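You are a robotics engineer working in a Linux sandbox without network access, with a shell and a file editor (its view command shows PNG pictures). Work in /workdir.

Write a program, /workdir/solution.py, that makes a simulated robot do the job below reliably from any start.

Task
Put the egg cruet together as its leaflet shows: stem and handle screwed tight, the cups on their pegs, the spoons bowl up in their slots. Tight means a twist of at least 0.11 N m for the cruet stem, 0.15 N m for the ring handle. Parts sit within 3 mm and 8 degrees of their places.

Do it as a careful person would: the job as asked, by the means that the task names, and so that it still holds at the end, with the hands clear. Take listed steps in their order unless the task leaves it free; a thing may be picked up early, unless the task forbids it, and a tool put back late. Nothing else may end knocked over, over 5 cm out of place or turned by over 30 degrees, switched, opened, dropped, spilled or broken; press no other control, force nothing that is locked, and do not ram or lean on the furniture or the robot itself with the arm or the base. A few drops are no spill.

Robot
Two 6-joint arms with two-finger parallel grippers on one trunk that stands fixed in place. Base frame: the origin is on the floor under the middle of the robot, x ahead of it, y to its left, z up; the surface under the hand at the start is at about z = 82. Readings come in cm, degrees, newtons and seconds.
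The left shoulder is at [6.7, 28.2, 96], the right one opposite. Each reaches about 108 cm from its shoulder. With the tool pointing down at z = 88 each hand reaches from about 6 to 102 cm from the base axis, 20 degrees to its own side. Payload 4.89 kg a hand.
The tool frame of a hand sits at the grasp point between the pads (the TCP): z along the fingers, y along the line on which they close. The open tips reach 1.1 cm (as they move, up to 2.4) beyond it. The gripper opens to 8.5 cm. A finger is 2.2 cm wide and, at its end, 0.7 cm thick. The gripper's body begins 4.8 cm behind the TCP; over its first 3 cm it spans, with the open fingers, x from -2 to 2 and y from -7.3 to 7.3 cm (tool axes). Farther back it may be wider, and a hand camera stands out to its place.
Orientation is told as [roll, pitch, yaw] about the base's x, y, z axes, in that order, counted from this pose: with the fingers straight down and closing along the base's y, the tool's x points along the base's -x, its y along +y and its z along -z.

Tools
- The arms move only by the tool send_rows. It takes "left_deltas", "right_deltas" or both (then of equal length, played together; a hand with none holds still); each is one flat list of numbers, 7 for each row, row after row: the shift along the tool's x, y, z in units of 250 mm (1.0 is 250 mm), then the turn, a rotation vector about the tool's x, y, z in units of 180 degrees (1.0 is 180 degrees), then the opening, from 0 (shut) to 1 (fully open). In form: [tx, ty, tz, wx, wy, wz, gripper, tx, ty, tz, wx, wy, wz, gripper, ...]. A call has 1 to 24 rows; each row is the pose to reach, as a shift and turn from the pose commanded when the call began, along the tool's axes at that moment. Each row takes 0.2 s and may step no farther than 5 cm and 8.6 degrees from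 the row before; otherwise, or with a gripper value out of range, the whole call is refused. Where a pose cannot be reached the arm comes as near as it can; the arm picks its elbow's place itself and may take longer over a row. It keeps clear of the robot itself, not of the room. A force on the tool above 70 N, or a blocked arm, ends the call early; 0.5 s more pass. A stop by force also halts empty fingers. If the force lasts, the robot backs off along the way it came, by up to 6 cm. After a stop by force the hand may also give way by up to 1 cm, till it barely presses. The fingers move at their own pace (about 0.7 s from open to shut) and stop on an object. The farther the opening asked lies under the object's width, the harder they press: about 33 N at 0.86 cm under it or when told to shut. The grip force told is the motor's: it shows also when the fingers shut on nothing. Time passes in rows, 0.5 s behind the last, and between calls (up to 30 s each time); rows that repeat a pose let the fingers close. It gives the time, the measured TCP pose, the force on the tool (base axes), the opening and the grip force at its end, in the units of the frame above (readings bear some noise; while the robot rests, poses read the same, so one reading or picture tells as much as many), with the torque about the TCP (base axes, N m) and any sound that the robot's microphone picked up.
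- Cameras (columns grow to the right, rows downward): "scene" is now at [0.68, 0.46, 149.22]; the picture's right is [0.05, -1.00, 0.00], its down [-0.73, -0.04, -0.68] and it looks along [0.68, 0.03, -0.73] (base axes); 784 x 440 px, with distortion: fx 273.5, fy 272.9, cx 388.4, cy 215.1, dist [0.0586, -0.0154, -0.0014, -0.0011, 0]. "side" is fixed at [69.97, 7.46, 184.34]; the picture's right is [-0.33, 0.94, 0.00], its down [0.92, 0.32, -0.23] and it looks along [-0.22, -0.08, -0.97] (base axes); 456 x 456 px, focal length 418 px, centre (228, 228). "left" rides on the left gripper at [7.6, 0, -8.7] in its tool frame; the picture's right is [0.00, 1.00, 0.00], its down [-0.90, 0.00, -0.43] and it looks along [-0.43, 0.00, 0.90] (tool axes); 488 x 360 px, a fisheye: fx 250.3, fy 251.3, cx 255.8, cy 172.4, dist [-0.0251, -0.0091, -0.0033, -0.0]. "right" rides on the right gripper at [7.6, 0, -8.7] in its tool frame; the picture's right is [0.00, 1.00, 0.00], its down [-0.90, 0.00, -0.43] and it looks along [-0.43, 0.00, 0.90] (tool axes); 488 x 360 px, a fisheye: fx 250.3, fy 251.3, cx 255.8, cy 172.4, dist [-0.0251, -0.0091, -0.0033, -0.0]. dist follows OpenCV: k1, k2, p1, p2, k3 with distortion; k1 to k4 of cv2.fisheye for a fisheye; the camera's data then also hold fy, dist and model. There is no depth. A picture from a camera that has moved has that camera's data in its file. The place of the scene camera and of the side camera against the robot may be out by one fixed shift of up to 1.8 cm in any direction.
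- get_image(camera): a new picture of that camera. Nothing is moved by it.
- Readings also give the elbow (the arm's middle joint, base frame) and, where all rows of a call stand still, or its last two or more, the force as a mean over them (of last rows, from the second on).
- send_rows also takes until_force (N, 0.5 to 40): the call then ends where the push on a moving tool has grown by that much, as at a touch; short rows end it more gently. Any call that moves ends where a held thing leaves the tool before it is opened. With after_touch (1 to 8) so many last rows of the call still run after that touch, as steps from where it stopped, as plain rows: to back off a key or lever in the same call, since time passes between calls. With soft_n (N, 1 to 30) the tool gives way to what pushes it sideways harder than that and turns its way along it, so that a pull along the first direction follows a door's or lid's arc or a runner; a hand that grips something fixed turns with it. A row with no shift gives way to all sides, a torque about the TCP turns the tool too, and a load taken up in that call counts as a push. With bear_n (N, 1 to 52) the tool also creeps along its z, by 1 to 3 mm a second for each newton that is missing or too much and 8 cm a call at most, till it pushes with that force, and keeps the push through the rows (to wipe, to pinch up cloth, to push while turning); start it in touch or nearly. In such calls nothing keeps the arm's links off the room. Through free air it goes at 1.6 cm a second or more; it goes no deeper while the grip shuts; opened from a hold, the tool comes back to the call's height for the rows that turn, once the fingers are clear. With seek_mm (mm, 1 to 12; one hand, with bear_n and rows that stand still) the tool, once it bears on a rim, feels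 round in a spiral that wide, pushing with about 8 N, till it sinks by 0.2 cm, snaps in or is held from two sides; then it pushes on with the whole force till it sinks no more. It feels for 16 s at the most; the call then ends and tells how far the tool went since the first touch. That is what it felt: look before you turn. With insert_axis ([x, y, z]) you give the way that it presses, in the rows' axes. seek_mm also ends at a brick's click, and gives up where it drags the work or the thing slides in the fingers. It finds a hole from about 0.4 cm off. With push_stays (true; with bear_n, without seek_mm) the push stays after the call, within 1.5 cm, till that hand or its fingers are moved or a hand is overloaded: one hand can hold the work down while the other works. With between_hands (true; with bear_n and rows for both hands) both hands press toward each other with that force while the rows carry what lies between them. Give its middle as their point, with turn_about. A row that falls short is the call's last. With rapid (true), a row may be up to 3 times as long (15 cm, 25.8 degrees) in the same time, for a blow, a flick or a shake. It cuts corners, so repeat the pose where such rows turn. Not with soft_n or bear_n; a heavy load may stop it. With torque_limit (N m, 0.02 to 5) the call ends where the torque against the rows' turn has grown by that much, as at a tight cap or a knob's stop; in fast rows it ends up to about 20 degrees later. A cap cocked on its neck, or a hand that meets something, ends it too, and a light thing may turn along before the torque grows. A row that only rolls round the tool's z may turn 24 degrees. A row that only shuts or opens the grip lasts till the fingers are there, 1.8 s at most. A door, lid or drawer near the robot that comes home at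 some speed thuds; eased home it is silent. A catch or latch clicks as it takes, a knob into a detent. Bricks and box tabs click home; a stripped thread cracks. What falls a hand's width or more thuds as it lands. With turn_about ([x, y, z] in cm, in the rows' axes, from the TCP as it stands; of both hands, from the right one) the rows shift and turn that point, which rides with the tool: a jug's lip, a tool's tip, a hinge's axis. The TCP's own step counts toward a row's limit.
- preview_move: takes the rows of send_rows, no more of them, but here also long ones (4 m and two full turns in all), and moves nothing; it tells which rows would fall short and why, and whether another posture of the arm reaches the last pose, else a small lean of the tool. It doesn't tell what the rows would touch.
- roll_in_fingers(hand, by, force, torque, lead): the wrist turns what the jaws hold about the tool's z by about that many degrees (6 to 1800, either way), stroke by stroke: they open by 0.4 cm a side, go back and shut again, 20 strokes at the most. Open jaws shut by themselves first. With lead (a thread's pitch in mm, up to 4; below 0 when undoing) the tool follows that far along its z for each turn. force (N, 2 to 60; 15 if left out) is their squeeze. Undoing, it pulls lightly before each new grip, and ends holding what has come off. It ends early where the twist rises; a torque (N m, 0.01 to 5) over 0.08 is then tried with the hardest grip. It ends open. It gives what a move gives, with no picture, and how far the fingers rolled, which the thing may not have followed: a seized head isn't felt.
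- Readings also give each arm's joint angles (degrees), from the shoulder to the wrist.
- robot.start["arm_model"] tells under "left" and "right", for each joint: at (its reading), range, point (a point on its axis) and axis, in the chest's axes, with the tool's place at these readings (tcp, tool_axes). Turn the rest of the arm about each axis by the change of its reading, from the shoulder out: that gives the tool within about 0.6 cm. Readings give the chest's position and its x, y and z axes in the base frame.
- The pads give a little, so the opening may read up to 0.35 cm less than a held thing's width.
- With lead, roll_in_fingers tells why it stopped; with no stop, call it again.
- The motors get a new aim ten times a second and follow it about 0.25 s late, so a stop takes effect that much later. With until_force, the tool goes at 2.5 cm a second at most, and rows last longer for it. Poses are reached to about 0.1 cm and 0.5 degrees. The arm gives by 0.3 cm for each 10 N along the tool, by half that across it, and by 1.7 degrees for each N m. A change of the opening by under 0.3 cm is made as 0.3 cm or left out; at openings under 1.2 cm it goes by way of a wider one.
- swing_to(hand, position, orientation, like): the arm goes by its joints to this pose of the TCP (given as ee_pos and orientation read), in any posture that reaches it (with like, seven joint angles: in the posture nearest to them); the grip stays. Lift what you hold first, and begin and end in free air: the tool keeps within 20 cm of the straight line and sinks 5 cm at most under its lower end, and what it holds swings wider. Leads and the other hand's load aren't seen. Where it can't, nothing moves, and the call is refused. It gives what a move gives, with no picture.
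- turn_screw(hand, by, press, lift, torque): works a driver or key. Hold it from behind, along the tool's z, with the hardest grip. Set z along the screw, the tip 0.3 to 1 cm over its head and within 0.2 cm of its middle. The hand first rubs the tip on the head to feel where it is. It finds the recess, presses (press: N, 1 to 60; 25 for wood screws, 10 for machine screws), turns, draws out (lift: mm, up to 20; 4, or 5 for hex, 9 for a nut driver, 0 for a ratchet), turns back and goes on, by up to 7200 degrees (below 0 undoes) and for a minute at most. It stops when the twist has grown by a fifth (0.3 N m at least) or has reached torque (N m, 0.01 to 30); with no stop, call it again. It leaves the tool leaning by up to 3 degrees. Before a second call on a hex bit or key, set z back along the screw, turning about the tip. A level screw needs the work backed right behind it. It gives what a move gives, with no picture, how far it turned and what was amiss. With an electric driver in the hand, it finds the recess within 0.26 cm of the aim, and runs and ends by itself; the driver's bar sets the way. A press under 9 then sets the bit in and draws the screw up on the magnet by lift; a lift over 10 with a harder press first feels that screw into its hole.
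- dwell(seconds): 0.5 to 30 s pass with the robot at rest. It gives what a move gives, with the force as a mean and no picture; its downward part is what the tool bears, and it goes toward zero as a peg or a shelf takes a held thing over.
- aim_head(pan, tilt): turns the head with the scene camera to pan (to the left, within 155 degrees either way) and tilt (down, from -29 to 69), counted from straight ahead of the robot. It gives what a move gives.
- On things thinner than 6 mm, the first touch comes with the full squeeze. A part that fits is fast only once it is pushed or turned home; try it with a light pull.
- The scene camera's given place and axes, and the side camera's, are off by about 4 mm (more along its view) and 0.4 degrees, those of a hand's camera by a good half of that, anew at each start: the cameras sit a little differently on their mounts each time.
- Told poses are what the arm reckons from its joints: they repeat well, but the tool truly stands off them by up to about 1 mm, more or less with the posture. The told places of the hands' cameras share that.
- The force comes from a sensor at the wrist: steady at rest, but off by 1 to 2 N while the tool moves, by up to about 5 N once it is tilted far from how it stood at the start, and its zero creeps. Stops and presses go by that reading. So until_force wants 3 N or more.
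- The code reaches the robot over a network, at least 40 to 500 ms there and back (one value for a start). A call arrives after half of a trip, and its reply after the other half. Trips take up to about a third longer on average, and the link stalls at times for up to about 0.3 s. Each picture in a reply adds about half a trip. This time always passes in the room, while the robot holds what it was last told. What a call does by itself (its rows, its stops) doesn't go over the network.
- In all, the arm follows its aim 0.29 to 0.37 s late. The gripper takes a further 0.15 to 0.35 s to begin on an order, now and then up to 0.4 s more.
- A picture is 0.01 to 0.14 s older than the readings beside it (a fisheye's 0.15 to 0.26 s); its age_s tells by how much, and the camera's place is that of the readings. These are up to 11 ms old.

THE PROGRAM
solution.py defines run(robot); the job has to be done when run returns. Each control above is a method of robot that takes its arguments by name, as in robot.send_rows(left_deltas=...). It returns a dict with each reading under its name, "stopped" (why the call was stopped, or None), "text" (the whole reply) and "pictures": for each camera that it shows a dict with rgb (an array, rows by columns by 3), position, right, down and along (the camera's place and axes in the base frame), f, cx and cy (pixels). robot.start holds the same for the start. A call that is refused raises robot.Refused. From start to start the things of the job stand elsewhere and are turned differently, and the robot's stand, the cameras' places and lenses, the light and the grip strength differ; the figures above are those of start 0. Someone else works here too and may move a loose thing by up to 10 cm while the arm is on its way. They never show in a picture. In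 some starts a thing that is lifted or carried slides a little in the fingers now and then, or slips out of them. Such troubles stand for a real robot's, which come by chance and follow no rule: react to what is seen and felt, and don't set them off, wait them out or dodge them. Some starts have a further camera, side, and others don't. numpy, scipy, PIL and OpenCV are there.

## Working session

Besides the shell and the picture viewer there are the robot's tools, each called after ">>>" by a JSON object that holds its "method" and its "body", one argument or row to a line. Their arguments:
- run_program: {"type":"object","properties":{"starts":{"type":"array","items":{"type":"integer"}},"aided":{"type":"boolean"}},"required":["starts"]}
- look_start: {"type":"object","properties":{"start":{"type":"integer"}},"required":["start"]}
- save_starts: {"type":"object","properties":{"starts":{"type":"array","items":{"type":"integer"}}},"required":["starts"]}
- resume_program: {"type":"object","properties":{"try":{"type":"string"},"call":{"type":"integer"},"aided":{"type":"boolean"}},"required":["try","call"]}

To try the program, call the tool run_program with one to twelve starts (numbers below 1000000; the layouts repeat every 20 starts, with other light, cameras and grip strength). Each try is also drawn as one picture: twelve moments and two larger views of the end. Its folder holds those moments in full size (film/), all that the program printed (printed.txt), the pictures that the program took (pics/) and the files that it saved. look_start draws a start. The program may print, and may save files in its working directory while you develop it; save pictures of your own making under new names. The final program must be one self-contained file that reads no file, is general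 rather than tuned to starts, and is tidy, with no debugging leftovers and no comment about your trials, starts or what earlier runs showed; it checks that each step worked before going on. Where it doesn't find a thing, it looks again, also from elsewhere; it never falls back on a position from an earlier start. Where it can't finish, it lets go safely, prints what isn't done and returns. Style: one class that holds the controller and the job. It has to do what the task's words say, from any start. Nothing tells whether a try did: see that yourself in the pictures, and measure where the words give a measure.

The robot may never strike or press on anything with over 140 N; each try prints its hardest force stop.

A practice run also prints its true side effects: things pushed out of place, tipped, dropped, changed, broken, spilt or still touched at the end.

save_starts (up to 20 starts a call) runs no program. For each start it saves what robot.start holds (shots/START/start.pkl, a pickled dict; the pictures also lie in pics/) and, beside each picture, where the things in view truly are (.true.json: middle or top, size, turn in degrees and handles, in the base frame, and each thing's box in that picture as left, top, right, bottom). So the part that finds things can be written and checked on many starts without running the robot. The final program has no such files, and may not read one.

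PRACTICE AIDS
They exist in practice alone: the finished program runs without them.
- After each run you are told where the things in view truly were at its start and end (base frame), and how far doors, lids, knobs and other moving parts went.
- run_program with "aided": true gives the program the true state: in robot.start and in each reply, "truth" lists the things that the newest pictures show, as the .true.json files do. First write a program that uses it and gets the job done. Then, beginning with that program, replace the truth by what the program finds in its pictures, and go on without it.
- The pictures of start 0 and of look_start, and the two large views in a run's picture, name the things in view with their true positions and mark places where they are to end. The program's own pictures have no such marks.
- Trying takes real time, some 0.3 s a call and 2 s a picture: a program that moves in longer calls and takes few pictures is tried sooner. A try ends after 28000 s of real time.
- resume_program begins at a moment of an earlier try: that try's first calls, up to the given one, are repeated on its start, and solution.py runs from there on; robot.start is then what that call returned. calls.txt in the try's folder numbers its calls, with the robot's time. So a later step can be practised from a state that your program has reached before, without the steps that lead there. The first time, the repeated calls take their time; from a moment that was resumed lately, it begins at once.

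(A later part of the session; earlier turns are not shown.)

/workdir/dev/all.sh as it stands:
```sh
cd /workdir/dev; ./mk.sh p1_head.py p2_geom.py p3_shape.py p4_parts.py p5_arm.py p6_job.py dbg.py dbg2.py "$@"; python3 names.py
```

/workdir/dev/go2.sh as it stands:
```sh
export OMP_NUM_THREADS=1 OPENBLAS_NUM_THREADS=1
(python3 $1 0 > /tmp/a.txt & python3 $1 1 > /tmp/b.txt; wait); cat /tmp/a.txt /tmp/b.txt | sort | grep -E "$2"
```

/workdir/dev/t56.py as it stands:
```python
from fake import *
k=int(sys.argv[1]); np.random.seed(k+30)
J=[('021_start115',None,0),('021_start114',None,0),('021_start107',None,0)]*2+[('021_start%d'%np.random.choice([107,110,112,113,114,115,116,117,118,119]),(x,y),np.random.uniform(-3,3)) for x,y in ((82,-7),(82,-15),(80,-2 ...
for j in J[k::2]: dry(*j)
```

```bash
cd /workdir/dev; bash go2.sh t56.py . | sed 's/|S.*|S./ /'; bash all.sh
```

```text
107 466s cpu 24 (66,8)y4 h135 |l0|l5|l0|l0|l0|l0
107 507s cpu 26 (77,-8)y1 h175 |r5|l0|l5|l0|l10|>r0|l0
107 507s cpu 27 (77,-8)y1 h32 |r5|l0|l5|l0|l15|>r0|l0
110 429s cpu 17 (74,-28)y-3 h124 |r0|r0|r5|r0|r0|r5
112 409s cpu 15 (80,-25)y8 h168 |r0|r0|r5|r0|r5|r5
112 502s cpu 22 (82,-15)y6 h33 |r5|r10|r15|r20|>r0|l15|>r0|l15
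113 468s cpu 27 (56,0)y-3 h179 |l0|l0|l0|l0|l0|l0
114 461s cpu 21 (78,-7)y-5 h58 |l0|l5|l0|l0|l10|l10
114 464s cpu 22 (78,-7)y-5 h49 |l0|l5|l0|l0|l10|l10
115 540s cpu 23 (80,-7)y2 h4 |l0|l5|r25|>r0|l5|>r5|l5|>r5|l0
115 542s cpu 22 (80,-7)y2 h61 |l0|l5|r25|>r0|l5|>r5|l5|>r5|l0
115 543s cpu 20 (82,-7)y5 h95 |l5|l5|r25|>r0|l5|>r5|l5|>r5|l5
116 448s cpu 19 (55,-28)y-6 h69 |r0|r0|r5|r0|l5|r0
116 461s cpu 22 (78,2)y-6 h44 |l0|l5|l0|l0|l5|l5
117 398s cpu 15 (75,-18)y4 h70 |r0|r0|r5|r0|r5|r10
118 468s cpu 20 (60,-32)y-2 h122 |r0|r0|r5|r0|r0|r0
118 620s cpu 26 (83,-10)y-4 h83 |l10|l10|>r0|l10|>r0|l10|>r5|l10|>r5|l10
119 480s cpu 27 (81,0)y5 h173 |l0|l5|l0|l0|l10|l5
```

>>> {"method": "run_program", "body": {
  "starts": [120,114,115,122,123,124,125,126,128,129,131,136],
  "aided": true
}}

```text
start 120: the program ran to its end; ended at 992 s after 439 calls; force stops 0; side effects: none; picture: runs/022_start120/film.png
truly, at the start (base frame, cm): plated egg cup middle [66.6, -19.1, 85.6], turned -89.0 degrees; plated egg cup middle [66.7, -26.7, 85.6], turned -89.0 degrees; plated egg cup middle [63.1, -40.5, 84.6], turned -68.0 degrees; plated egg cup middle [60.6, -19.2, 85.6], turned -89.0 degrees; plated egg cup middle [66.3, -32.7, 85.6], turned 174.0 degrees; plated egg cup middle [60.8, -34.4, 85.6], turned -89.0 degrees; slotted spoon plate middle [54.9, 15.3, 83.7], turned -84.0 degrees; gilt collar middle [57.8, 33.5, 83.6], turned 67.0 degrees; egg spoon middle [61.8, 34.3, 88.6], turned -84.0 degrees; egg spoon middle [62.2, 30.4, 88.6], turned -84.0 degrees; egg spoon middle [62.6, 26.4, 88.6], turned -84.0 degrees; egg spoon middle [63.0, 22.4, 88.6], turned -84.0 degrees; egg spoon middle [63.4, 18.4, 88.6], turned -84.0 degrees; egg spoon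 middle [63.8, 14.4, 88.6], turned -84.0 degrees; cruet stem middle [52.2, 34.4, 88.6], turned -84.0 degrees; ring handle middle [58.4, 24.6, 83.6], turned -85.0 degrees
truly, at the end (base frame, cm): plated egg cup middle [55.4, 1.1, 86.0], turned -104.0 degrees; plated egg cup middle [61.5, -9.0, 86.0], turned -163.0 degrees; plated egg cup middle [67.2, 1.2, 86.0], turned -51.0 degrees; plated egg cup middle [55.6, -5.7, 86.0], turned -62.0 degrees; plated egg cup middle [67.3, -5.6, 86.0], turned 176.0 degrees; plated egg cup middle [61.4, 4.6, 86.0], turned -14.0 degrees; slotted spoon plate middle [61.4, -2.3, 92.9], turned -89.0 degrees; gilt collar middle [61.4, -2.2, 94.4], turned 37.0 degrees; egg spoon middle [65.3, -2.1, 91.0], turned 91.0 degrees; egg spoon middle [63.4, -5.6, 91.0], turned 30.0 degrees; egg spoon middle [63.4, 1.1, 91.0], turned 150.0 degrees; egg spoon middle [59.6, -5.6, 91.0], turned -29.0 degrees; egg spoon middle [57.6, -2.3, 91.0], turned -89.0 degrees; egg spoon middle [59.4, 1.1, 91.0], turned -149.0 degrees; cruet stem middle [61.4, -2.2, 90.4], turned -114.0 degrees; ring handle middle [61.4, -2.2, 98.0], turned 140.0 degrees
The cruet is put together.
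t=992

start 114: the program ran to its end; ended at 1171 s after 490 calls; force stops 0; side effects: none; picture: runs/022_start114/film.png
truly, at the start (base frame, cm): plated egg cup middle [81.5, -24.4, 85.6], turned -95.0 degrees; plated egg cup middle [80.4, -29.9, 85.6], turned -99.0 degrees; plated egg cup middle [80.1, -39.5, 85.6], turned -95.0 degrees; plated egg cup middle [75.5, -23.8, 85.6], turned -95.0 degrees; plated egg cup middle [74.8, -31.4, 85.6], turned -95.0 degrees; plated egg cup middle [75.2, -45.4, 84.6], turned -71.0 degrees; slotted spoon plate middle [74.2, 12.1, 83.7], turned -95.0 degrees; gilt collar middle [81.5, 21.9, 83.6], turned -97.0 degrees; egg spoon middle [84.6, 29.4, 88.6], turned -95.0 degrees; egg spoon middle [84.2, 25.5, 88.6], turned -95.0 degrees; egg spoon middle [83.9, 21.5, 88.6], turned -95.0 degrees; egg spoon middle [83.5, 17.5, 88.6], turned -95.0 degrees; egg spoon middle [83.2, 13.5, 88.6], turned -95.0 degrees; egg spoon middle [82.8, 9.5, 88.6], turned -95.0 degrees; cruet stem middle [75.2, 31.3, 88.6], turned -95.0 degrees; ring handle middle [76.0, 20.9, 83.6], turned 50.0 degrees
truly, at the end (base frame, cm): plated egg cup middle [72.8, -3.1, 86.0], turned -175.0 degrees; plated egg cup middle [77.6, -13.8, 86.0], turned -150.0 degrees; plated egg cup middle [78.9, -0.2, 86.0], turned -40.0 degrees; plated egg cup middle [72.1, -9.9, 86.0], turned -40.0 degrees; plated egg cup middle [83.8, -11.0, 86.0], turned -99.0 degrees; plated egg cup middle [84.5, -4.2, 86.0], turned -61.0 degrees; slotted spoon plate middle [78.3, -7.0, 92.9], turned -156.0 degrees; gilt collar middle [78.3, -7.0, 94.4], turned -168.0 degrees; egg spoon middle [76.7, -3.5, 91.0], turned -156.0 degrees; egg spoon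 middle [79.8, -10.6, 91.0], turned 24.0 degrees; egg spoon middle [80.6, -3.9, 91.0], turned 144.0 degrees; egg spoon middle [76.0, -10.1, 91.0], turned -36.0 degrees; egg spoon middle [74.4, -6.6, 91.0], turned -96.0 degrees; egg spoon middle [82.1, -7.3, 91.0], turned 84.0 degrees; cruet stem middle [78.3, -7.1, 90.4], turned -131.0 degrees; ring handle middle [78.3, -7.1, 98.0], turned -12.0 degrees
Setback: the cup is not where it was
The cruet is put together.
t=1170

start 115: the program ran to its end; ended at 1024 s after 474 calls; force stops 0; side effects: none; picture: runs/022_start115/film.png
truly, at the start (base frame, cm): plated egg cup middle [85.8, -23.8, 85.6], turned -88.0 degrees; plated egg cup middle [86.1, -31.4, 85.6], turned -88.0 degrees; plated egg cup middle [86.4, -39.0, 85.6], turned -88.0 degrees; plated egg cup middle [73.2, -25.5, 83.9], turned 75.0 degrees; plated egg cup middle [79.4, -45.6, 84.6], turned -1.0 degrees; plated egg cup middle [80.6, -37.8, 85.6], turned -82.0 degrees; slotted spoon plate middle [73.7, 11.5, 83.7], turned -88.0 degrees; gilt collar middle [76.7, 25.8, 83.6], turned -160.0 degrees; egg spoon middle [81.8, 30.0, 88.6], turned -88.0 degrees; egg spoon middle [81.9, 26.0, 88.6], turned -88.0 degrees; egg spoon middle [82.1, 22.0, 88.6], turned -88.0 degrees; egg spoon middle [82.3, 18.0, 88.6], turned -88.0 degrees; egg spoon middle [82.4, 14.0, 88.6], turned -88.0 degrees; egg spoon middle [82.6, 10.0, 88.6], turned -88.0 degrees; cruet stem middle [72.2, 30.6, 88.6], turned -88.0 degrees; ring handle middle [72.7, 20.1, 85.8], turned -88.0 degrees
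truly, at the end (base frame, cm): plated egg cup middle [74.5, -10.8, 86.0], turned -69.0 degrees; plated egg cup middle [74.1, -4.0, 86.0], turned -130.0 degrees; plated egg cup middle [79.9, -0.3, 86.0], turned -40.0 degrees; plated egg cup middle [85.9, -3.4, 86.0], turned -53.0 degrees; plated egg cup middle [86.3, -10.2, 86.0], turned 17.0 degrees; plated egg cup middle [80.6, -13.9, 86.0], turned -123.0 degrees; slotted spoon plate middle [80.2, -7.1, 92.9], turned -87.0 degrees; gilt collar middle [80.2, -7.1, 94.4], turned -172.0 degrees; egg spoon middle [78.2, -3.8, 91.0], turned -148.0 degrees; egg spoon middle [84.1, -7.0, 91.0], turned 93.0 degrees; egg spoon middle [82.4, -10.4, 91.0], turned 32.0 degrees; egg spoon middle [81.9, -3.7, 91.0], turned 153.0 degrees; egg spoon middle [76.4, -7.3, 91.0], turned -88.0 degrees; egg spoon middle [78.4, -10.6, 91.0], turned -28.0 degrees; cruet stem middle [80.2, -7.1, 90.4], turned -114.0 degrees; ring handle middle [80.2, -7.1, 98.0], turned -135.0 degrees
The cruet is put together.
t=1024

start 122: the program ran to its end; ended at 911 s after 445 calls; force stops 0; side effects: none; picture: runs/022_start122/film.png
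truly, at the start (base frame, cm): plated egg cup middle [73.7, -29.7, 85.6], turned -86.0 degrees; plated egg cup middle [74.3, -37.3, 85.6], turned -86.0 degrees; plated egg cup middle [68.4, -52.2, 84.6], turned -164.0 degrees; plated egg cup middle [67.8, -30.2, 85.6], turned -86.0 degrees; plated egg cup middle [67.5, -38.1, 85.6], turned 87.0 degrees; plated egg cup middle [62.5, -47.6, 83.9], turned -56.0 degrees; slotted spoon plate middle [61.7, 3.5, 83.7], turned 177.0 degrees; gilt collar middle [59.8, 18.9, 83.6], turned 143.0 degrees; egg spoon middle [66.5, 23.7, 88.6], turned -82.0 degrees; egg spoon middle [67.1, 19.7, 88.6], turned -82.0 degrees; egg spoon middle [67.6, 15.8, 88.6], turned -82.0 degrees; egg spoon middle [68.1, 11.8, 88.6], turned -82.0 degrees; egg spoon middle [68.7, 7.8, 88.6], turned -82.0 degrees; egg spoon middle [69.2, 3.9, 88.6], turned -82.0 degrees; cruet stem middle [57.0, 23.4, 88.6], turned -82.0 degrees; ring handle middle [58.4, 13.0, 85.8], turned -82.0 degrees
truly, at the end (base frame, cm): plated egg cup middle [62.0, -17.0, 86.0], turned -81.0 degrees; plated egg cup middle [68.1, -19.9, 86.0], turned -124.0 degrees; plated egg cup middle [73.7, -16.1, 86.0], turned -143.0 degrees; plated egg cup middle [61.4, -10.2, 86.0], turned -50.0 degrees; plated egg cup middle [67.1, -6.3, 86.0], turned 152.0 degrees; plated egg cup middle [73.2, -9.3, 86.0], turned -60.0 degrees; slotted spoon plate middle [67.6, -13.1, 92.9], turned 154.0 degrees; gilt collar middle [67.6, -13.1, 94.4], turned 161.0 degrees; egg spoon middle [71.5, -12.8, 91.0], turned 94.0 degrees; egg spoon middle [69.4, -9.7, 91.0], turned 154.0 degrees; egg spoon middle [69.8, -16.4, 91.0], turned 34.0 degrees; egg spoon middle [65.5, -9.9, 91.0],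 turned -146.0 degrees; egg spoon middle [66.0, -16.6, 91.0], turned -26.0 degrees; egg spoon middle [63.9, -13.4, 91.0], turned -86.0 degrees; cruet stem middle [67.6, -13.2, 90.4], turned -108.0 degrees; ring handle middle [67.6, -13.2, 98.0], turned -92.0 degrees
Setback: the cup is not where it was
The cruet is put together.
t=911

start 123: the program ran to its end; ended at 1103 s after 527 calls; force stops 0; side effects: none; picture: runs/022_start123/film.png
truly, at the start (base frame, cm): plated egg cup middle [70.0, -44.9, 83.9], turned -71.0 degrees; plated egg cup middle [64.2, -50.6, 85.6], turned -94.0 degrees; plated egg cup middle [58.0, -56.9, 85.6], turned -60.0 degrees; plated egg cup middle [53.2, -44.2, 83.9], turned -76.0 degrees; plated egg cup middle [58.3, -50.2, 85.6], turned -94.0 degrees; plated egg cup middle [56.0, -64.7, 84.6], turned 158.0 degrees; slotted spoon plate middle [57.0, -8.4, 83.7], turned -153.0 degrees; gilt collar middle [63.1, 1.1, 83.6], turned -121.0 degrees; egg spoon middle [69.9, 9.3, 88.6], turned -96.0 degrees; egg spoon middle [69.4, 5.3, 88.6], turned -96.0 degrees; egg spoon middle [69.0, 1.4, 88.6], turned -96.0 degrees; egg spoon middle [68.5, -2.6, 88.6], turned -96.0 degrees; egg spoon middle [68.1, -6.6, 88.6], turned -96.0 degrees; egg spoon middle [67.7, -10.6, 88.6], turned -96.0 degrees; cruet stem middle [60.5, 11.3, 88.6], turned -96.0 degrees; ring handle middle [61.0, 5.3, 83.6], turned 5.0 degrees
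truly, at the end (base frame, cm): plated egg cup middle [69.1, -24.3, 86.0], turned -77.0 degrees; plated egg cup middle [57.4, -23.0, 86.0], turned -129.0 degrees; plated egg cup middle [62.1, -33.8, 86.0], turned -82.0 degrees; plated egg cup middle [68.4, -31.0, 86.0], turned -84.0 degrees; plated egg cup middle [56.6, -29.8, 86.0], turned -55.0 degrees; plated egg cup middle [63.5, -20.3, 86.0], turned -118.0 degrees; slotted spoon plate middle [62.9, -27.0, 92.9], turned -156.0 degrees; gilt collar middle [62.8, -27.1, 94.4], turned -82.0 degrees; egg spoon middle [66.7, -27.5, 91.0], turned 84.0 degrees; egg spoon middle [65.2, -23.9, 91.0], turned 144.0 degrees; egg spoon middle [64.3, -30.5, 91.0], turned 24.0 degrees; egg spoon middle [61.4, -23.4, 91.0], turned -156.0 degrees; egg spoon middle [60.7, -30.2, 91.0], turned -36.0 degrees; egg spoon middle [59.1, -26.6, 91.0], turned -96.0 degrees; cruet stem middle [62.8, -27.0, 90.4], turned -118.0 degrees; ring handle middle [62.8, -27.0, 98.0], turned 91.0 degrees
Setback: the cup is not where it was
Setback: the cup is not where it was
The cruet is put together.
t=1103

start 124: the program ran to its end; ended at 1096 s after 496 calls; force stops 0; side effects: none; picture: runs/022_start124/film.png
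truly, at the start (base frame, cm): plated egg cup middle [67.9, -28.3, 85.6], turned -97.0 degrees; plated egg cup middle [59.6, -41.6, 85.6], turned 20.0 degrees; plated egg cup middle [66.1, -43.4, 85.6], turned -97.0 degrees; plated egg cup middle [62.0, -27.6, 85.6], turned -97.0 degrees; plated egg cup middle [63.8, -35.3, 85.6], turned -156.0 degrees; plated egg cup middle [64.6, -48.9, 84.6], turned 85.0 degrees; slotted spoon plate middle [59.7, 11.3, 83.7], turned 155.0 degrees; gilt collar middle [68.6, 14.7, 83.6], turned -5.0 degrees; egg spoon middle [72.6, 25.4, 88.6], turned -97.0 degrees; egg spoon middle [72.1, 21.4, 88.6], turned -97.0 degrees; egg spoon middle [71.6, 17.5, 88.6], turned -97.0 degrees; egg spoon middle [71.1, 13.5, 88.6], turned -97.0 degrees; egg spoon middle [70.7, 9.5, 88.6], turned -97.0 degrees; egg spoon middle [70.2, 5.6, 88.6], turned -97.0 degrees; cruet stem middle [63.3, 27.5, 88.6], turned -97.0 degrees; ring handle middle [68.7, 26.5, 83.6], turned 15.0 degrees
truly, at the end (base frame, cm): plated egg cup middle [64.2, -17.8, 86.0], turned -150.0 degrees; plated egg cup middle [59.6, -6.9, 86.0], turned -18.0 degrees; plated egg cup middle [65.9, -4.3, 86.0], turned -90.0 degrees; plated egg cup middle [58.8, -13.7, 86.0], turned -60.0 degrees; plated egg cup middle [70.4, -15.2, 86.0], turned 136.0 degrees; plated egg cup middle [71.2, -8.4, 86.0], turned 97.0 degrees; slotted spoon plate middle [65.0, -11.1, 92.9], turned 144.0 degrees; gilt collar middle [65.0, -11.1, 94.4], turned 4.0 degrees; egg spoon middle [68.9, -11.4, 91.0], turned 84.0 degrees; egg spoon middle [66.7, -14.6, 91.0], turned 24.0 degrees; egg spoon middle [67.3, -8.0, 91.0], turned 144.0 degrees; egg spoon middle [63.5, -7.5, 91.0], turned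 -156.0 degrees; egg spoon middle [62.8, -14.3, 91.0], turned -36.0 degrees; egg spoon middle [61.1, -10.7, 91.0], turned -96.0 degrees; cruet stem middle [65.0, -11.0, 90.4], turned -134.0 degrees; ring handle middle [65.0, -11.0, 98.0], turned -59.0 degrees
The cruet is put together.
t=1096

start 125: the program ran to its end; ended at 1502 s after 566 calls; force stops 0; side effects: none; picture: runs/022_start125/film.png
truly, at the start (base frame, cm): plated egg cup middle [65.0, -24.5, 85.6], turned -83.0 degrees; plated egg cup middle [65.9, -32.1, 85.6], turned -83.0 degrees; plated egg cup middle [66.9, -39.6, 85.6], turned -83.0 degrees; plated egg cup middle [59.0, -25.3, 85.6], turned -83.0 degrees; plated egg cup middle [60.0, -32.8, 85.6], turned -83.0 degrees; plated egg cup middle [60.9, -40.4, 85.6], turned -83.0 degrees; slotted spoon plate middle [54.0, 11.4, 83.7], turned -87.0 degrees; gilt collar middle [58.8, 23.9, 83.6], turned -113.0 degrees; egg spoon middle [61.9, 30.0, 88.6], turned -87.0 degrees; egg spoon middle [62.1, 26.1, 88.6], turned -87.0 degrees; egg spoon middle [62.3, 22.1, 88.6], turned -87.0 degrees; egg spoon middle [62.5, 18.1, 88.6], turned -87.0 degrees; egg spoon middle [62.7, 14.1, 88.6], turned -87.0 degrees; egg spoon middle [62.9, 10.1, 88.6], turned -87.0 degrees; cruet stem middle [52.3, 30.6, 88.6], turned -87.0 degrees; ring handle middle [50.9, 22.0, 83.8], turned 60.0 degrees
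truly, at the end (base frame, cm): plated egg cup middle [55.1, -10.7, 86.0], turned -30.0 degrees; plated egg cup middle [54.7, -4.0, 86.0], turned -93.0 degrees; plated egg cup middle [66.9, -10.1, 86.0], turned -69.0 degrees; plated egg cup middle [61.2, -13.9, 86.0], turned -95.0 degrees; plated egg cup middle [60.5, -0.2, 86.0], turned -5.0 degrees; plated egg cup middle [66.6, -3.4, 86.0], turned -68.0 degrees; slotted spoon plate middle [60.8, -7.1, 92.9], turned -147.0 degrees; gilt collar middle [60.7, -7.1, 94.4], turned -62.0 degrees; egg spoon middle [61.8, 30.1, 88.6], turned -87.0 degrees; egg spoon middle [62.0, 26.1, 88.6], turned -87.0 degrees; egg spoon middle [62.2, 22.1, 88.6], turned -87.0 degrees; egg spoon middle [62.5, 18.1, 88.6], turned -87.0 degrees; egg spoon middle [62.7, 14.1, 88.6], turned -87.0 degrees; egg spoon middle [62.9, 10.1, 88.6], turned -87.0 degrees; cruet stem middle [60.8, -7.0, 90.4], turned -114.0 degrees; ring handle middle [45.6, 27.8, 83.1], turned 115.0 degrees
Setback: the fingers met something at the handle
Setback: the fingers met something at the handle
Setback: the fingers met something at the handle
Setback: the fingers met something at the handle
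Setback: the fingers met something at the handle
Setback: the fingers met something at the handle
Setback: the fingers met something at the handle
CAP ['handle', 'spoon'] 0
t=1502

start 126: the program ran to its end; ended at 957 s after 488 calls; force stops 0; side effects: none; picture: runs/022_start126/film.png
truly, at the start (base frame, cm): plated egg cup middle [69.3, -24.0, 85.6], turned -89.0 degrees; plated egg cup middle [64.6, -46.0, 84.6], turned -171.0 degrees; plated egg cup middle [69.4, -39.2, 85.6], turned -89.0 degrees; plated egg cup middle [63.3, -24.1, 85.6], turned -89.0 degrees; plated egg cup middle [61.5, -29.9, 85.6], turned -178.0 degrees; plated egg cup middle [57.0, -43.2, 83.9], turned 105.0 degrees; slotted spoon plate middle [55.3, 12.1, 83.7], turned 30.0 degrees; gilt collar middle [56.5, 25.6, 83.6], turned -89.0 degrees; egg spoon middle [67.0, 29.9, 88.6], turned -89.0 degrees; egg spoon middle [67.0, 25.9, 88.6], turned -89.0 degrees; egg spoon middle [67.0, 21.9, 88.6], turned -89.0 degrees; egg spoon middle [67.1, 17.9, 88.6], turned -89.0 degrees; egg spoon middle [67.1, 13.9, 88.6], turned -89.0 degrees; egg spoon middle [67.1, 9.9, 88.6], turned -89.0 degrees; cruet stem middle [57.4, 30.8, 88.6], turned -89.0 degrees; ring handle middle [62.7, 24.3, 83.6], turned -55.0 degrees
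truly, at the end (base frame, cm): plated egg cup middle [58.5, -10.6, 86.0], turned -74.0 degrees; plated egg cup middle [64.3, -0.3, 86.0], turned -110.0 degrees; plated egg cup middle [70.3, -10.6, 86.0], turned -73.0 degrees; plated egg cup middle [64.3, -14.0, 86.0], turned -180.0 degrees; plated egg cup middle [58.4, -3.9, 86.0], turned 135.0 degrees; plated egg cup middle [70.2, -3.8, 86.0], turned 60.0 degrees; slotted spoon plate middle [64.4, -7.2, 92.9], turned 30.0 degrees; gilt collar middle [64.4, -7.2, 94.4], turned -74.0 degrees; egg spoon middle [68.3, -7.2, 91.0], turned 90.0 degrees; egg spoon middle [66.3, -10.5, 91.0], turned 30.0 degrees; egg spoon middle [66.4, -3.8, 91.0], turned 150.0 degrees; egg spoon middle [62.5, -3.8, 91.0], turned -150.0 degrees; egg spoon middle [62.5, -10.5, 91.0], turned -30.0 degrees; egg spoon middle [60.5, -7.1, 91.0], turned -90.0 degrees; cruet stem middle [64.3, -7.2, 90.4], turned -119.0 degrees; ring handle middle [64.3, -7.2, 98.0], turned 41.0 degrees
Setback: the cup is not where it was
The cruet is put together.
t=957

start 128: the program ran to its end; ended at 972 s after 447 calls; force stops 0; side effects: none; picture: runs/022_start128/film.png
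truly, at the start (base frame, cm): plated egg cup middle [65.9, -26.2, 85.6], turned -88.0 degrees; plated egg cup middle [66.2, -33.8, 85.6], turned -88.0 degrees; plated egg cup middle [63.7, -47.6, 83.9], turned -178.0 degrees; plated egg cup middle [59.9, -26.4, 85.6], turned -88.0 degrees; plated egg cup middle [60.1, -47.4, 84.6], turned -164.0 degrees; plated egg cup middle [60.5, -41.6, 85.6], turned -88.0 degrees; slotted spoon plate middle [53.3, 9.4, 83.7], turned -88.0 degrees; gilt collar middle [53.3, 24.4, 83.6], turned 77.0 degrees; egg spoon middle [61.4, 27.9, 88.6], turned -88.0 degrees; egg spoon middle [61.5, 23.9, 88.6], turned -88.0 degrees; egg spoon middle [61.7, 20.0, 88.6], turned -88.0 degrees; egg spoon middle [61.9, 16.0, 88.6], turned -88.0 degrees; egg spoon middle [62.0, 12.0, 88.6], turned -88.0 degrees; egg spoon middle [62.2, 8.0, 88.6], turned -88.0 degrees; cruet stem middle [51.8, 28.5, 88.6], turned -88.0 degrees; ring handle middle [52.0, 19.8, 83.8], turned -1.0 degrees
truly, at the end (base frame, cm): plated egg cup middle [54.7, -13.0, 86.0], turned -70.0 degrees; plated egg cup middle [54.5, -6.2, 86.0], turned -131.0 degrees; plated egg cup middle [66.3, -5.9, 86.0], turned -73.0 degrees; plated egg cup middle [60.7, -16.3, 86.0], turned -131.0 degrees; plated egg cup middle [66.5, -12.7, 86.0], turned -162.0 degrees; plated egg cup middle [60.3, -2.6, 86.0], turned 13.0 degrees; slotted spoon plate middle [60.5, -9.4, 92.9], turned -89.0 degrees; gilt collar middle [60.4, -9.4, 94.4], turned 11.0 degrees; egg spoon middle [64.4, -9.2, 91.0], turned 91.0 degrees; egg spoon middle [62.5, -12.7, 91.0], turned 31.0 degrees; egg spoon middle [62.4, -6.1, 91.0], turned 151.0 degrees; egg spoon middle [58.5, -6.1, 91.0], turned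 -149.0 degrees; egg spoon middle [58.7, -12.8, 91.0], turned -29.0 degrees; egg spoon middle [56.7, -9.4, 91.0], turned -89.0 degrees; cruet stem middle [60.5, -9.4, 90.4], turned -116.0 degrees; ring handle middle [60.5, -9.4, 98.0], turned 178.0 degrees
The cruet is put together.
t=972

start 129: the program ran to its end; ended at 886 s after 431 calls; force stops 0; side effects: none; picture: runs/022_start129/film.png
truly, at the start (base frame, cm): plated egg cup middle [71.3, -21.7, 85.6], turned -83.0 degrees; plated egg cup middle [72.2, -29.3, 85.6], turned -83.0 degrees; plated egg cup middle [60.5, -31.2, 83.9], turned 96.0 degrees; plated egg cup middle [65.4, -22.4, 85.6], turned -83.0 degrees; plated egg cup middle [70.0, -44.2, 84.6], turned -45.0 degrees; plated egg cup middle [71.4, -36.5, 85.6], turned -10.0 degrees; slotted spoon plate middle [56.7, 12.5, 83.7], turned -83.0 degrees; gilt collar middle [59.3, 24.5, 83.6], turned -70.0 degrees; egg spoon middle [63.3, 31.6, 88.6], turned -83.0 degrees; egg spoon middle [63.7, 27.6, 88.6], turned -83.0 degrees; egg spoon middle [64.2, 23.7, 88.6], turned -83.0 degrees; egg spoon middle [64.7, 19.7, 88.6], turned -83.0 degrees; egg spoon middle [65.1, 15.7, 88.6], turned -83.0 degrees; egg spoon middle [65.6, 11.8, 88.6], turned -83.0 degrees; cruet stem middle [53.7, 31.5, 88.6], turned -83.0 degrees; ring handle middle [54.9, 21.1, 85.8], turned -83.0 degrees
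truly, at the end (base frame, cm): plated egg cup middle [59.1, -9.5, 86.0], turned -48.0 degrees; plated egg cup middle [58.4, -2.8, 86.0], turned -122.0 degrees; plated egg cup middle [70.1, -1.4, 86.0], turned 54.0 degrees; plated egg cup middle [65.4, -12.3, 86.0], turned -122.0 degrees; plated egg cup middle [70.9, -8.2, 86.0], turned -24.0 degrees; plated egg cup middle [63.9, 1.2, 86.0], turned 45.0 degrees; slotted spoon plate middle [64.6, -5.5, 92.9], turned -143.0 degrees; gilt collar middle [64.6, -5.5, 94.4], turned -64.0 degrees; egg spoon middle [67.0, -8.6, 91.0], turned 36.0 degrees; egg spoon middle [68.5, -5.1, 91.0], turned 97.0 degrees; egg spoon middle [66.1, -1.9, 91.0], turned 156.0 degrees; egg spoon middle [62.4, -2.4, 91.0], turned -144.0 degrees; egg spoon middle [63.2, -9.0, 91.0], turned -24.0 degrees; egg spoon middle [60.8, -5.9, 91.0], turned -84.0 degrees; cruet stem middle [64.6, -5.5, 90.4], turned -107.0 degrees; ring handle middle [64.6, -5.5, 98.0], turned -78.0 degrees
The cruet is put together.
t=886

start 131: the program ran to its end; ended at 968 s after 472 calls; force stops 0; side effects: none; picture: runs/022_start131/film.png
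truly, at the start (base frame, cm): plated egg cup middle [72.6, -24.3, 84.8], turned -31.0 degrees; plated egg cup middle [67.3, -31.5, 85.6], turned -87.0 degrees; plated egg cup middle [68.2, -37.5, 85.6], turned -174.0 degrees; plated egg cup middle [55.6, -24.6, 83.9], turned -89.0 degrees; plated egg cup middle [60.7, -45.8, 84.6], turned -2.0 degrees; plated egg cup middle [68.3, -45.4, 84.6], turned -159.0 degrees; slotted spoon plate middle [52.3, 11.0, 83.7], turned -87.0 degrees; gilt collar middle [57.3, 26.7, 83.6], turned 47.0 degrees; egg spoon middle [60.2, 29.6, 88.6], turned -87.0 degrees; egg spoon middle [60.4, 25.7, 88.6], turned -87.0 degrees; egg spoon middle [60.6, 21.7, 88.6], turned -87.0 degrees; egg spoon middle [60.8, 17.7, 88.6], turned -87.0 degrees; egg spoon middle [61.0, 13.7, 88.6], turned -87.0 degrees; egg spoon middle [61.2, 9.7, 88.6], turned -87.0 degrees; cruet stem middle [50.6, 30.2, 88.6], turned -87.0 degrees; ring handle middle [51.2, 19.7, 85.8], turned -87.0 degrees
truly, at the end (base frame, cm): plated egg cup middle [67.3, -10.4, 86.0], turned 3.0 degrees; plated egg cup middle [55.6, -10.9, 86.0], turned -24.0 degrees; plated egg cup middle [61.6, -14.1, 86.0], turned 159.0 degrees; plated egg cup middle [67.1, -3.6, 86.0], turned -22.0 degrees; plated egg cup middle [61.0, -0.5, 86.0], turned 57.0 degrees; plated egg cup middle [55.3, -4.2, 86.0], turned 158.0 degrees; slotted spoon plate middle [61.3, -7.3, 92.9], turned -148.0 degrees; gilt collar middle [61.3, -7.3, 94.4], turned 93.0 degrees; egg spoon middle [65.1, -7.2, 91.0], turned 92.0 degrees; egg spoon middle [63.2, -10.6, 91.0], turned 32.0 degrees; egg spoon middle [63.0, -3.8, 91.0], turned 152.0 degrees; egg spoon middle [59.3, -3.9, 91.0], turned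 -148.0 degrees; egg spoon middle [59.6, -10.7, 91.0], turned -28.0 degrees; egg spoon middle [57.4, -7.3, 91.0], turned -88.0 degrees; cruet stem middle [61.3, -7.3, 90.4], turned -114.0 degrees; ring handle middle [61.3, -7.3, 98.0], turned -89.0 degrees
Setback: stopped in row 3 (left hand): the held thing left the tool; the commanded pose is now the measured one
The cruet is put together.
t=968

start 136: the program ran to its end; ended at 1217 s after 495 calls; force stops 0; side effects: none; picture: runs/022_start136/film.png
truly, at the start (base frame, cm): plated egg cup middle [53.2, -61.6, 84.6], turned 113.0 degrees; plated egg cup middle [62.5, -47.8, 85.6], turned -93.0 degrees; plated egg cup middle [62.0, -55.4, 85.6], turned -93.0 degrees; plated egg cup middle [64.2, -40.2, 85.6], turned -147.0 degrees; plated egg cup middle [56.5, -47.4, 85.6], turned -93.0 degrees; plated egg cup middle [56.1, -55.0, 85.6], turned -93.0 degrees; slotted spoon plate middle [53.6, -4.3, 83.7], turned -96.0 degrees; gilt collar middle [60.0, 12.2, 83.6], turned -117.0 degrees; egg spoon middle [64.2, 13.0, 88.6], turned -96.0 degrees; egg spoon middle [63.8, 9.0, 88.6], turned -96.0 degrees; egg spoon middle [63.4, 5.0, 88.6], turned -96.0 degrees; egg spoon middle [63.0, 1.0, 88.6], turned -96.0 degrees; egg spoon middle [62.6, -3.0, 88.6], turned -96.0 degrees; egg spoon middle [62.2, -6.9, 88.6], turned -96.0 degrees; cruet stem middle [54.8, 14.9, 88.6], turned -96.0 degrees; ring handle middle [55.7, 3.7, 83.6], turned 29.0 degrees
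truly, at the end (base frame, cm): plated egg cup middle [65.4, -20.0, 86.0], turned 147.0 degrees; plated egg cup middle [53.6, -19.3, 86.0], turned -147.0 degrees; plated egg cup middle [64.9, -26.8, 86.0], turned -79.0 degrees; plated egg cup middle [53.2, -26.1, 86.0], turned -137.0 degrees; plated egg cup middle [58.8, -29.9, 86.0], turned -97.0 degrees; plated egg cup middle [59.7, -16.3, 86.0], turned -67.0 degrees; slotted spoon plate middle [59.3, -23.1, 92.9], turned -94.0 degrees; gilt collar middle [59.2, -23.1, 94.4], turned -106.0 degrees; egg spoon middle [63.1, -23.4, 91.0], turned 86.0 degrees; egg spoon middle [61.5, -19.9, 91.0], turned 146.0 degrees; egg spoon middle [60.9, -26.4, 91.0], turned 26.0 degrees; egg spoon middle [57.6, -19.5, 91.0], turned -154.0 degrees; egg spoon middle [57.1, -26.3, 91.0], turned -34.0 degrees; egg spoon middle [55.5, -22.9, 91.0], turned -94.0 degrees; cruet stem middle [59.2, -23.1, 90.4], turned -130.0 degrees; ring handle middle [59.2, -23.1, 98.0], turned 90.0 degrees
Setback: stopped in row 5 (right hand): the held thing left the tool; the commanded pose is now the measured one
Setback: stopped in row 3 (right hand): the held thing left the tool; the commanded pose is now the measured one
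Setback: stopped in row 11 (right hand): the held thing left the tool; the commanded pose is now the measured one
The cruet is put together.
t=1217
```

```bash
cd /workdir; ls dev; wc -l dev/p*.py; mkdir -p dev/bak022; cp dev/p*.py dev/dbg*.py dev/bak022/
```

```text
L
LN.npy
all.sh
bak019
bak021
base.pkl
cands.pkl
close_true.pkl
dbg.py
dbg2.py
e1.py
e10.py
e11.py
e2.py
e3.py
e4.py
e5.py
e6.py
e7.py
e8.py
e9.py
ed.py
fake.py
geo.py
geo0.py
go.sh
go14.sh
go2.sh
lib0.py
lying.pkl
mk.sh
names.py
off.py
old_p6.txt
p1_head.py
p2_geom.py
p3_shape.py
p4_parts.py
p5_arm.py
p6_job.py
replay.py
ring0.py
stockonly.py
t1.py
t10.py
t11.py
t12.py
t13.py
t14.py
t15.py
t16.py
t17.py
t18.py
t19.py
t2.py
t20.py
t21.py
t22.py
t23.py
t24.py
t25.py
t26.py
t27.py
t28.py
t29.py
t3.py
t30.py
t31.py
t32.py
t33.py
t34.py
t35.py
t36.py
t37.py
t38.py
t39.py
t4.py
t40.py
t41.py
t42.py
t43.py
t44.py
t45.py
t46.py
t47.py
t48.py
t49.py
t5.py
t50.py
t51.py
t52.py
t53.py
t54.py
t55.py
t56.py
t6.py
t7.py
t8.py
t9.py
t_base.py
t_cal.py
t_gauge.py
t_grip.py
x_arm.py
x_exp.py
   37 dev/p1_head.py
  275 dev/p2_geom.py
  229 dev/p3_shape.py
  231 dev/p4_parts.py
  245 dev/p5_arm.py
  577 dev/p6_job.py
 1594 total
```

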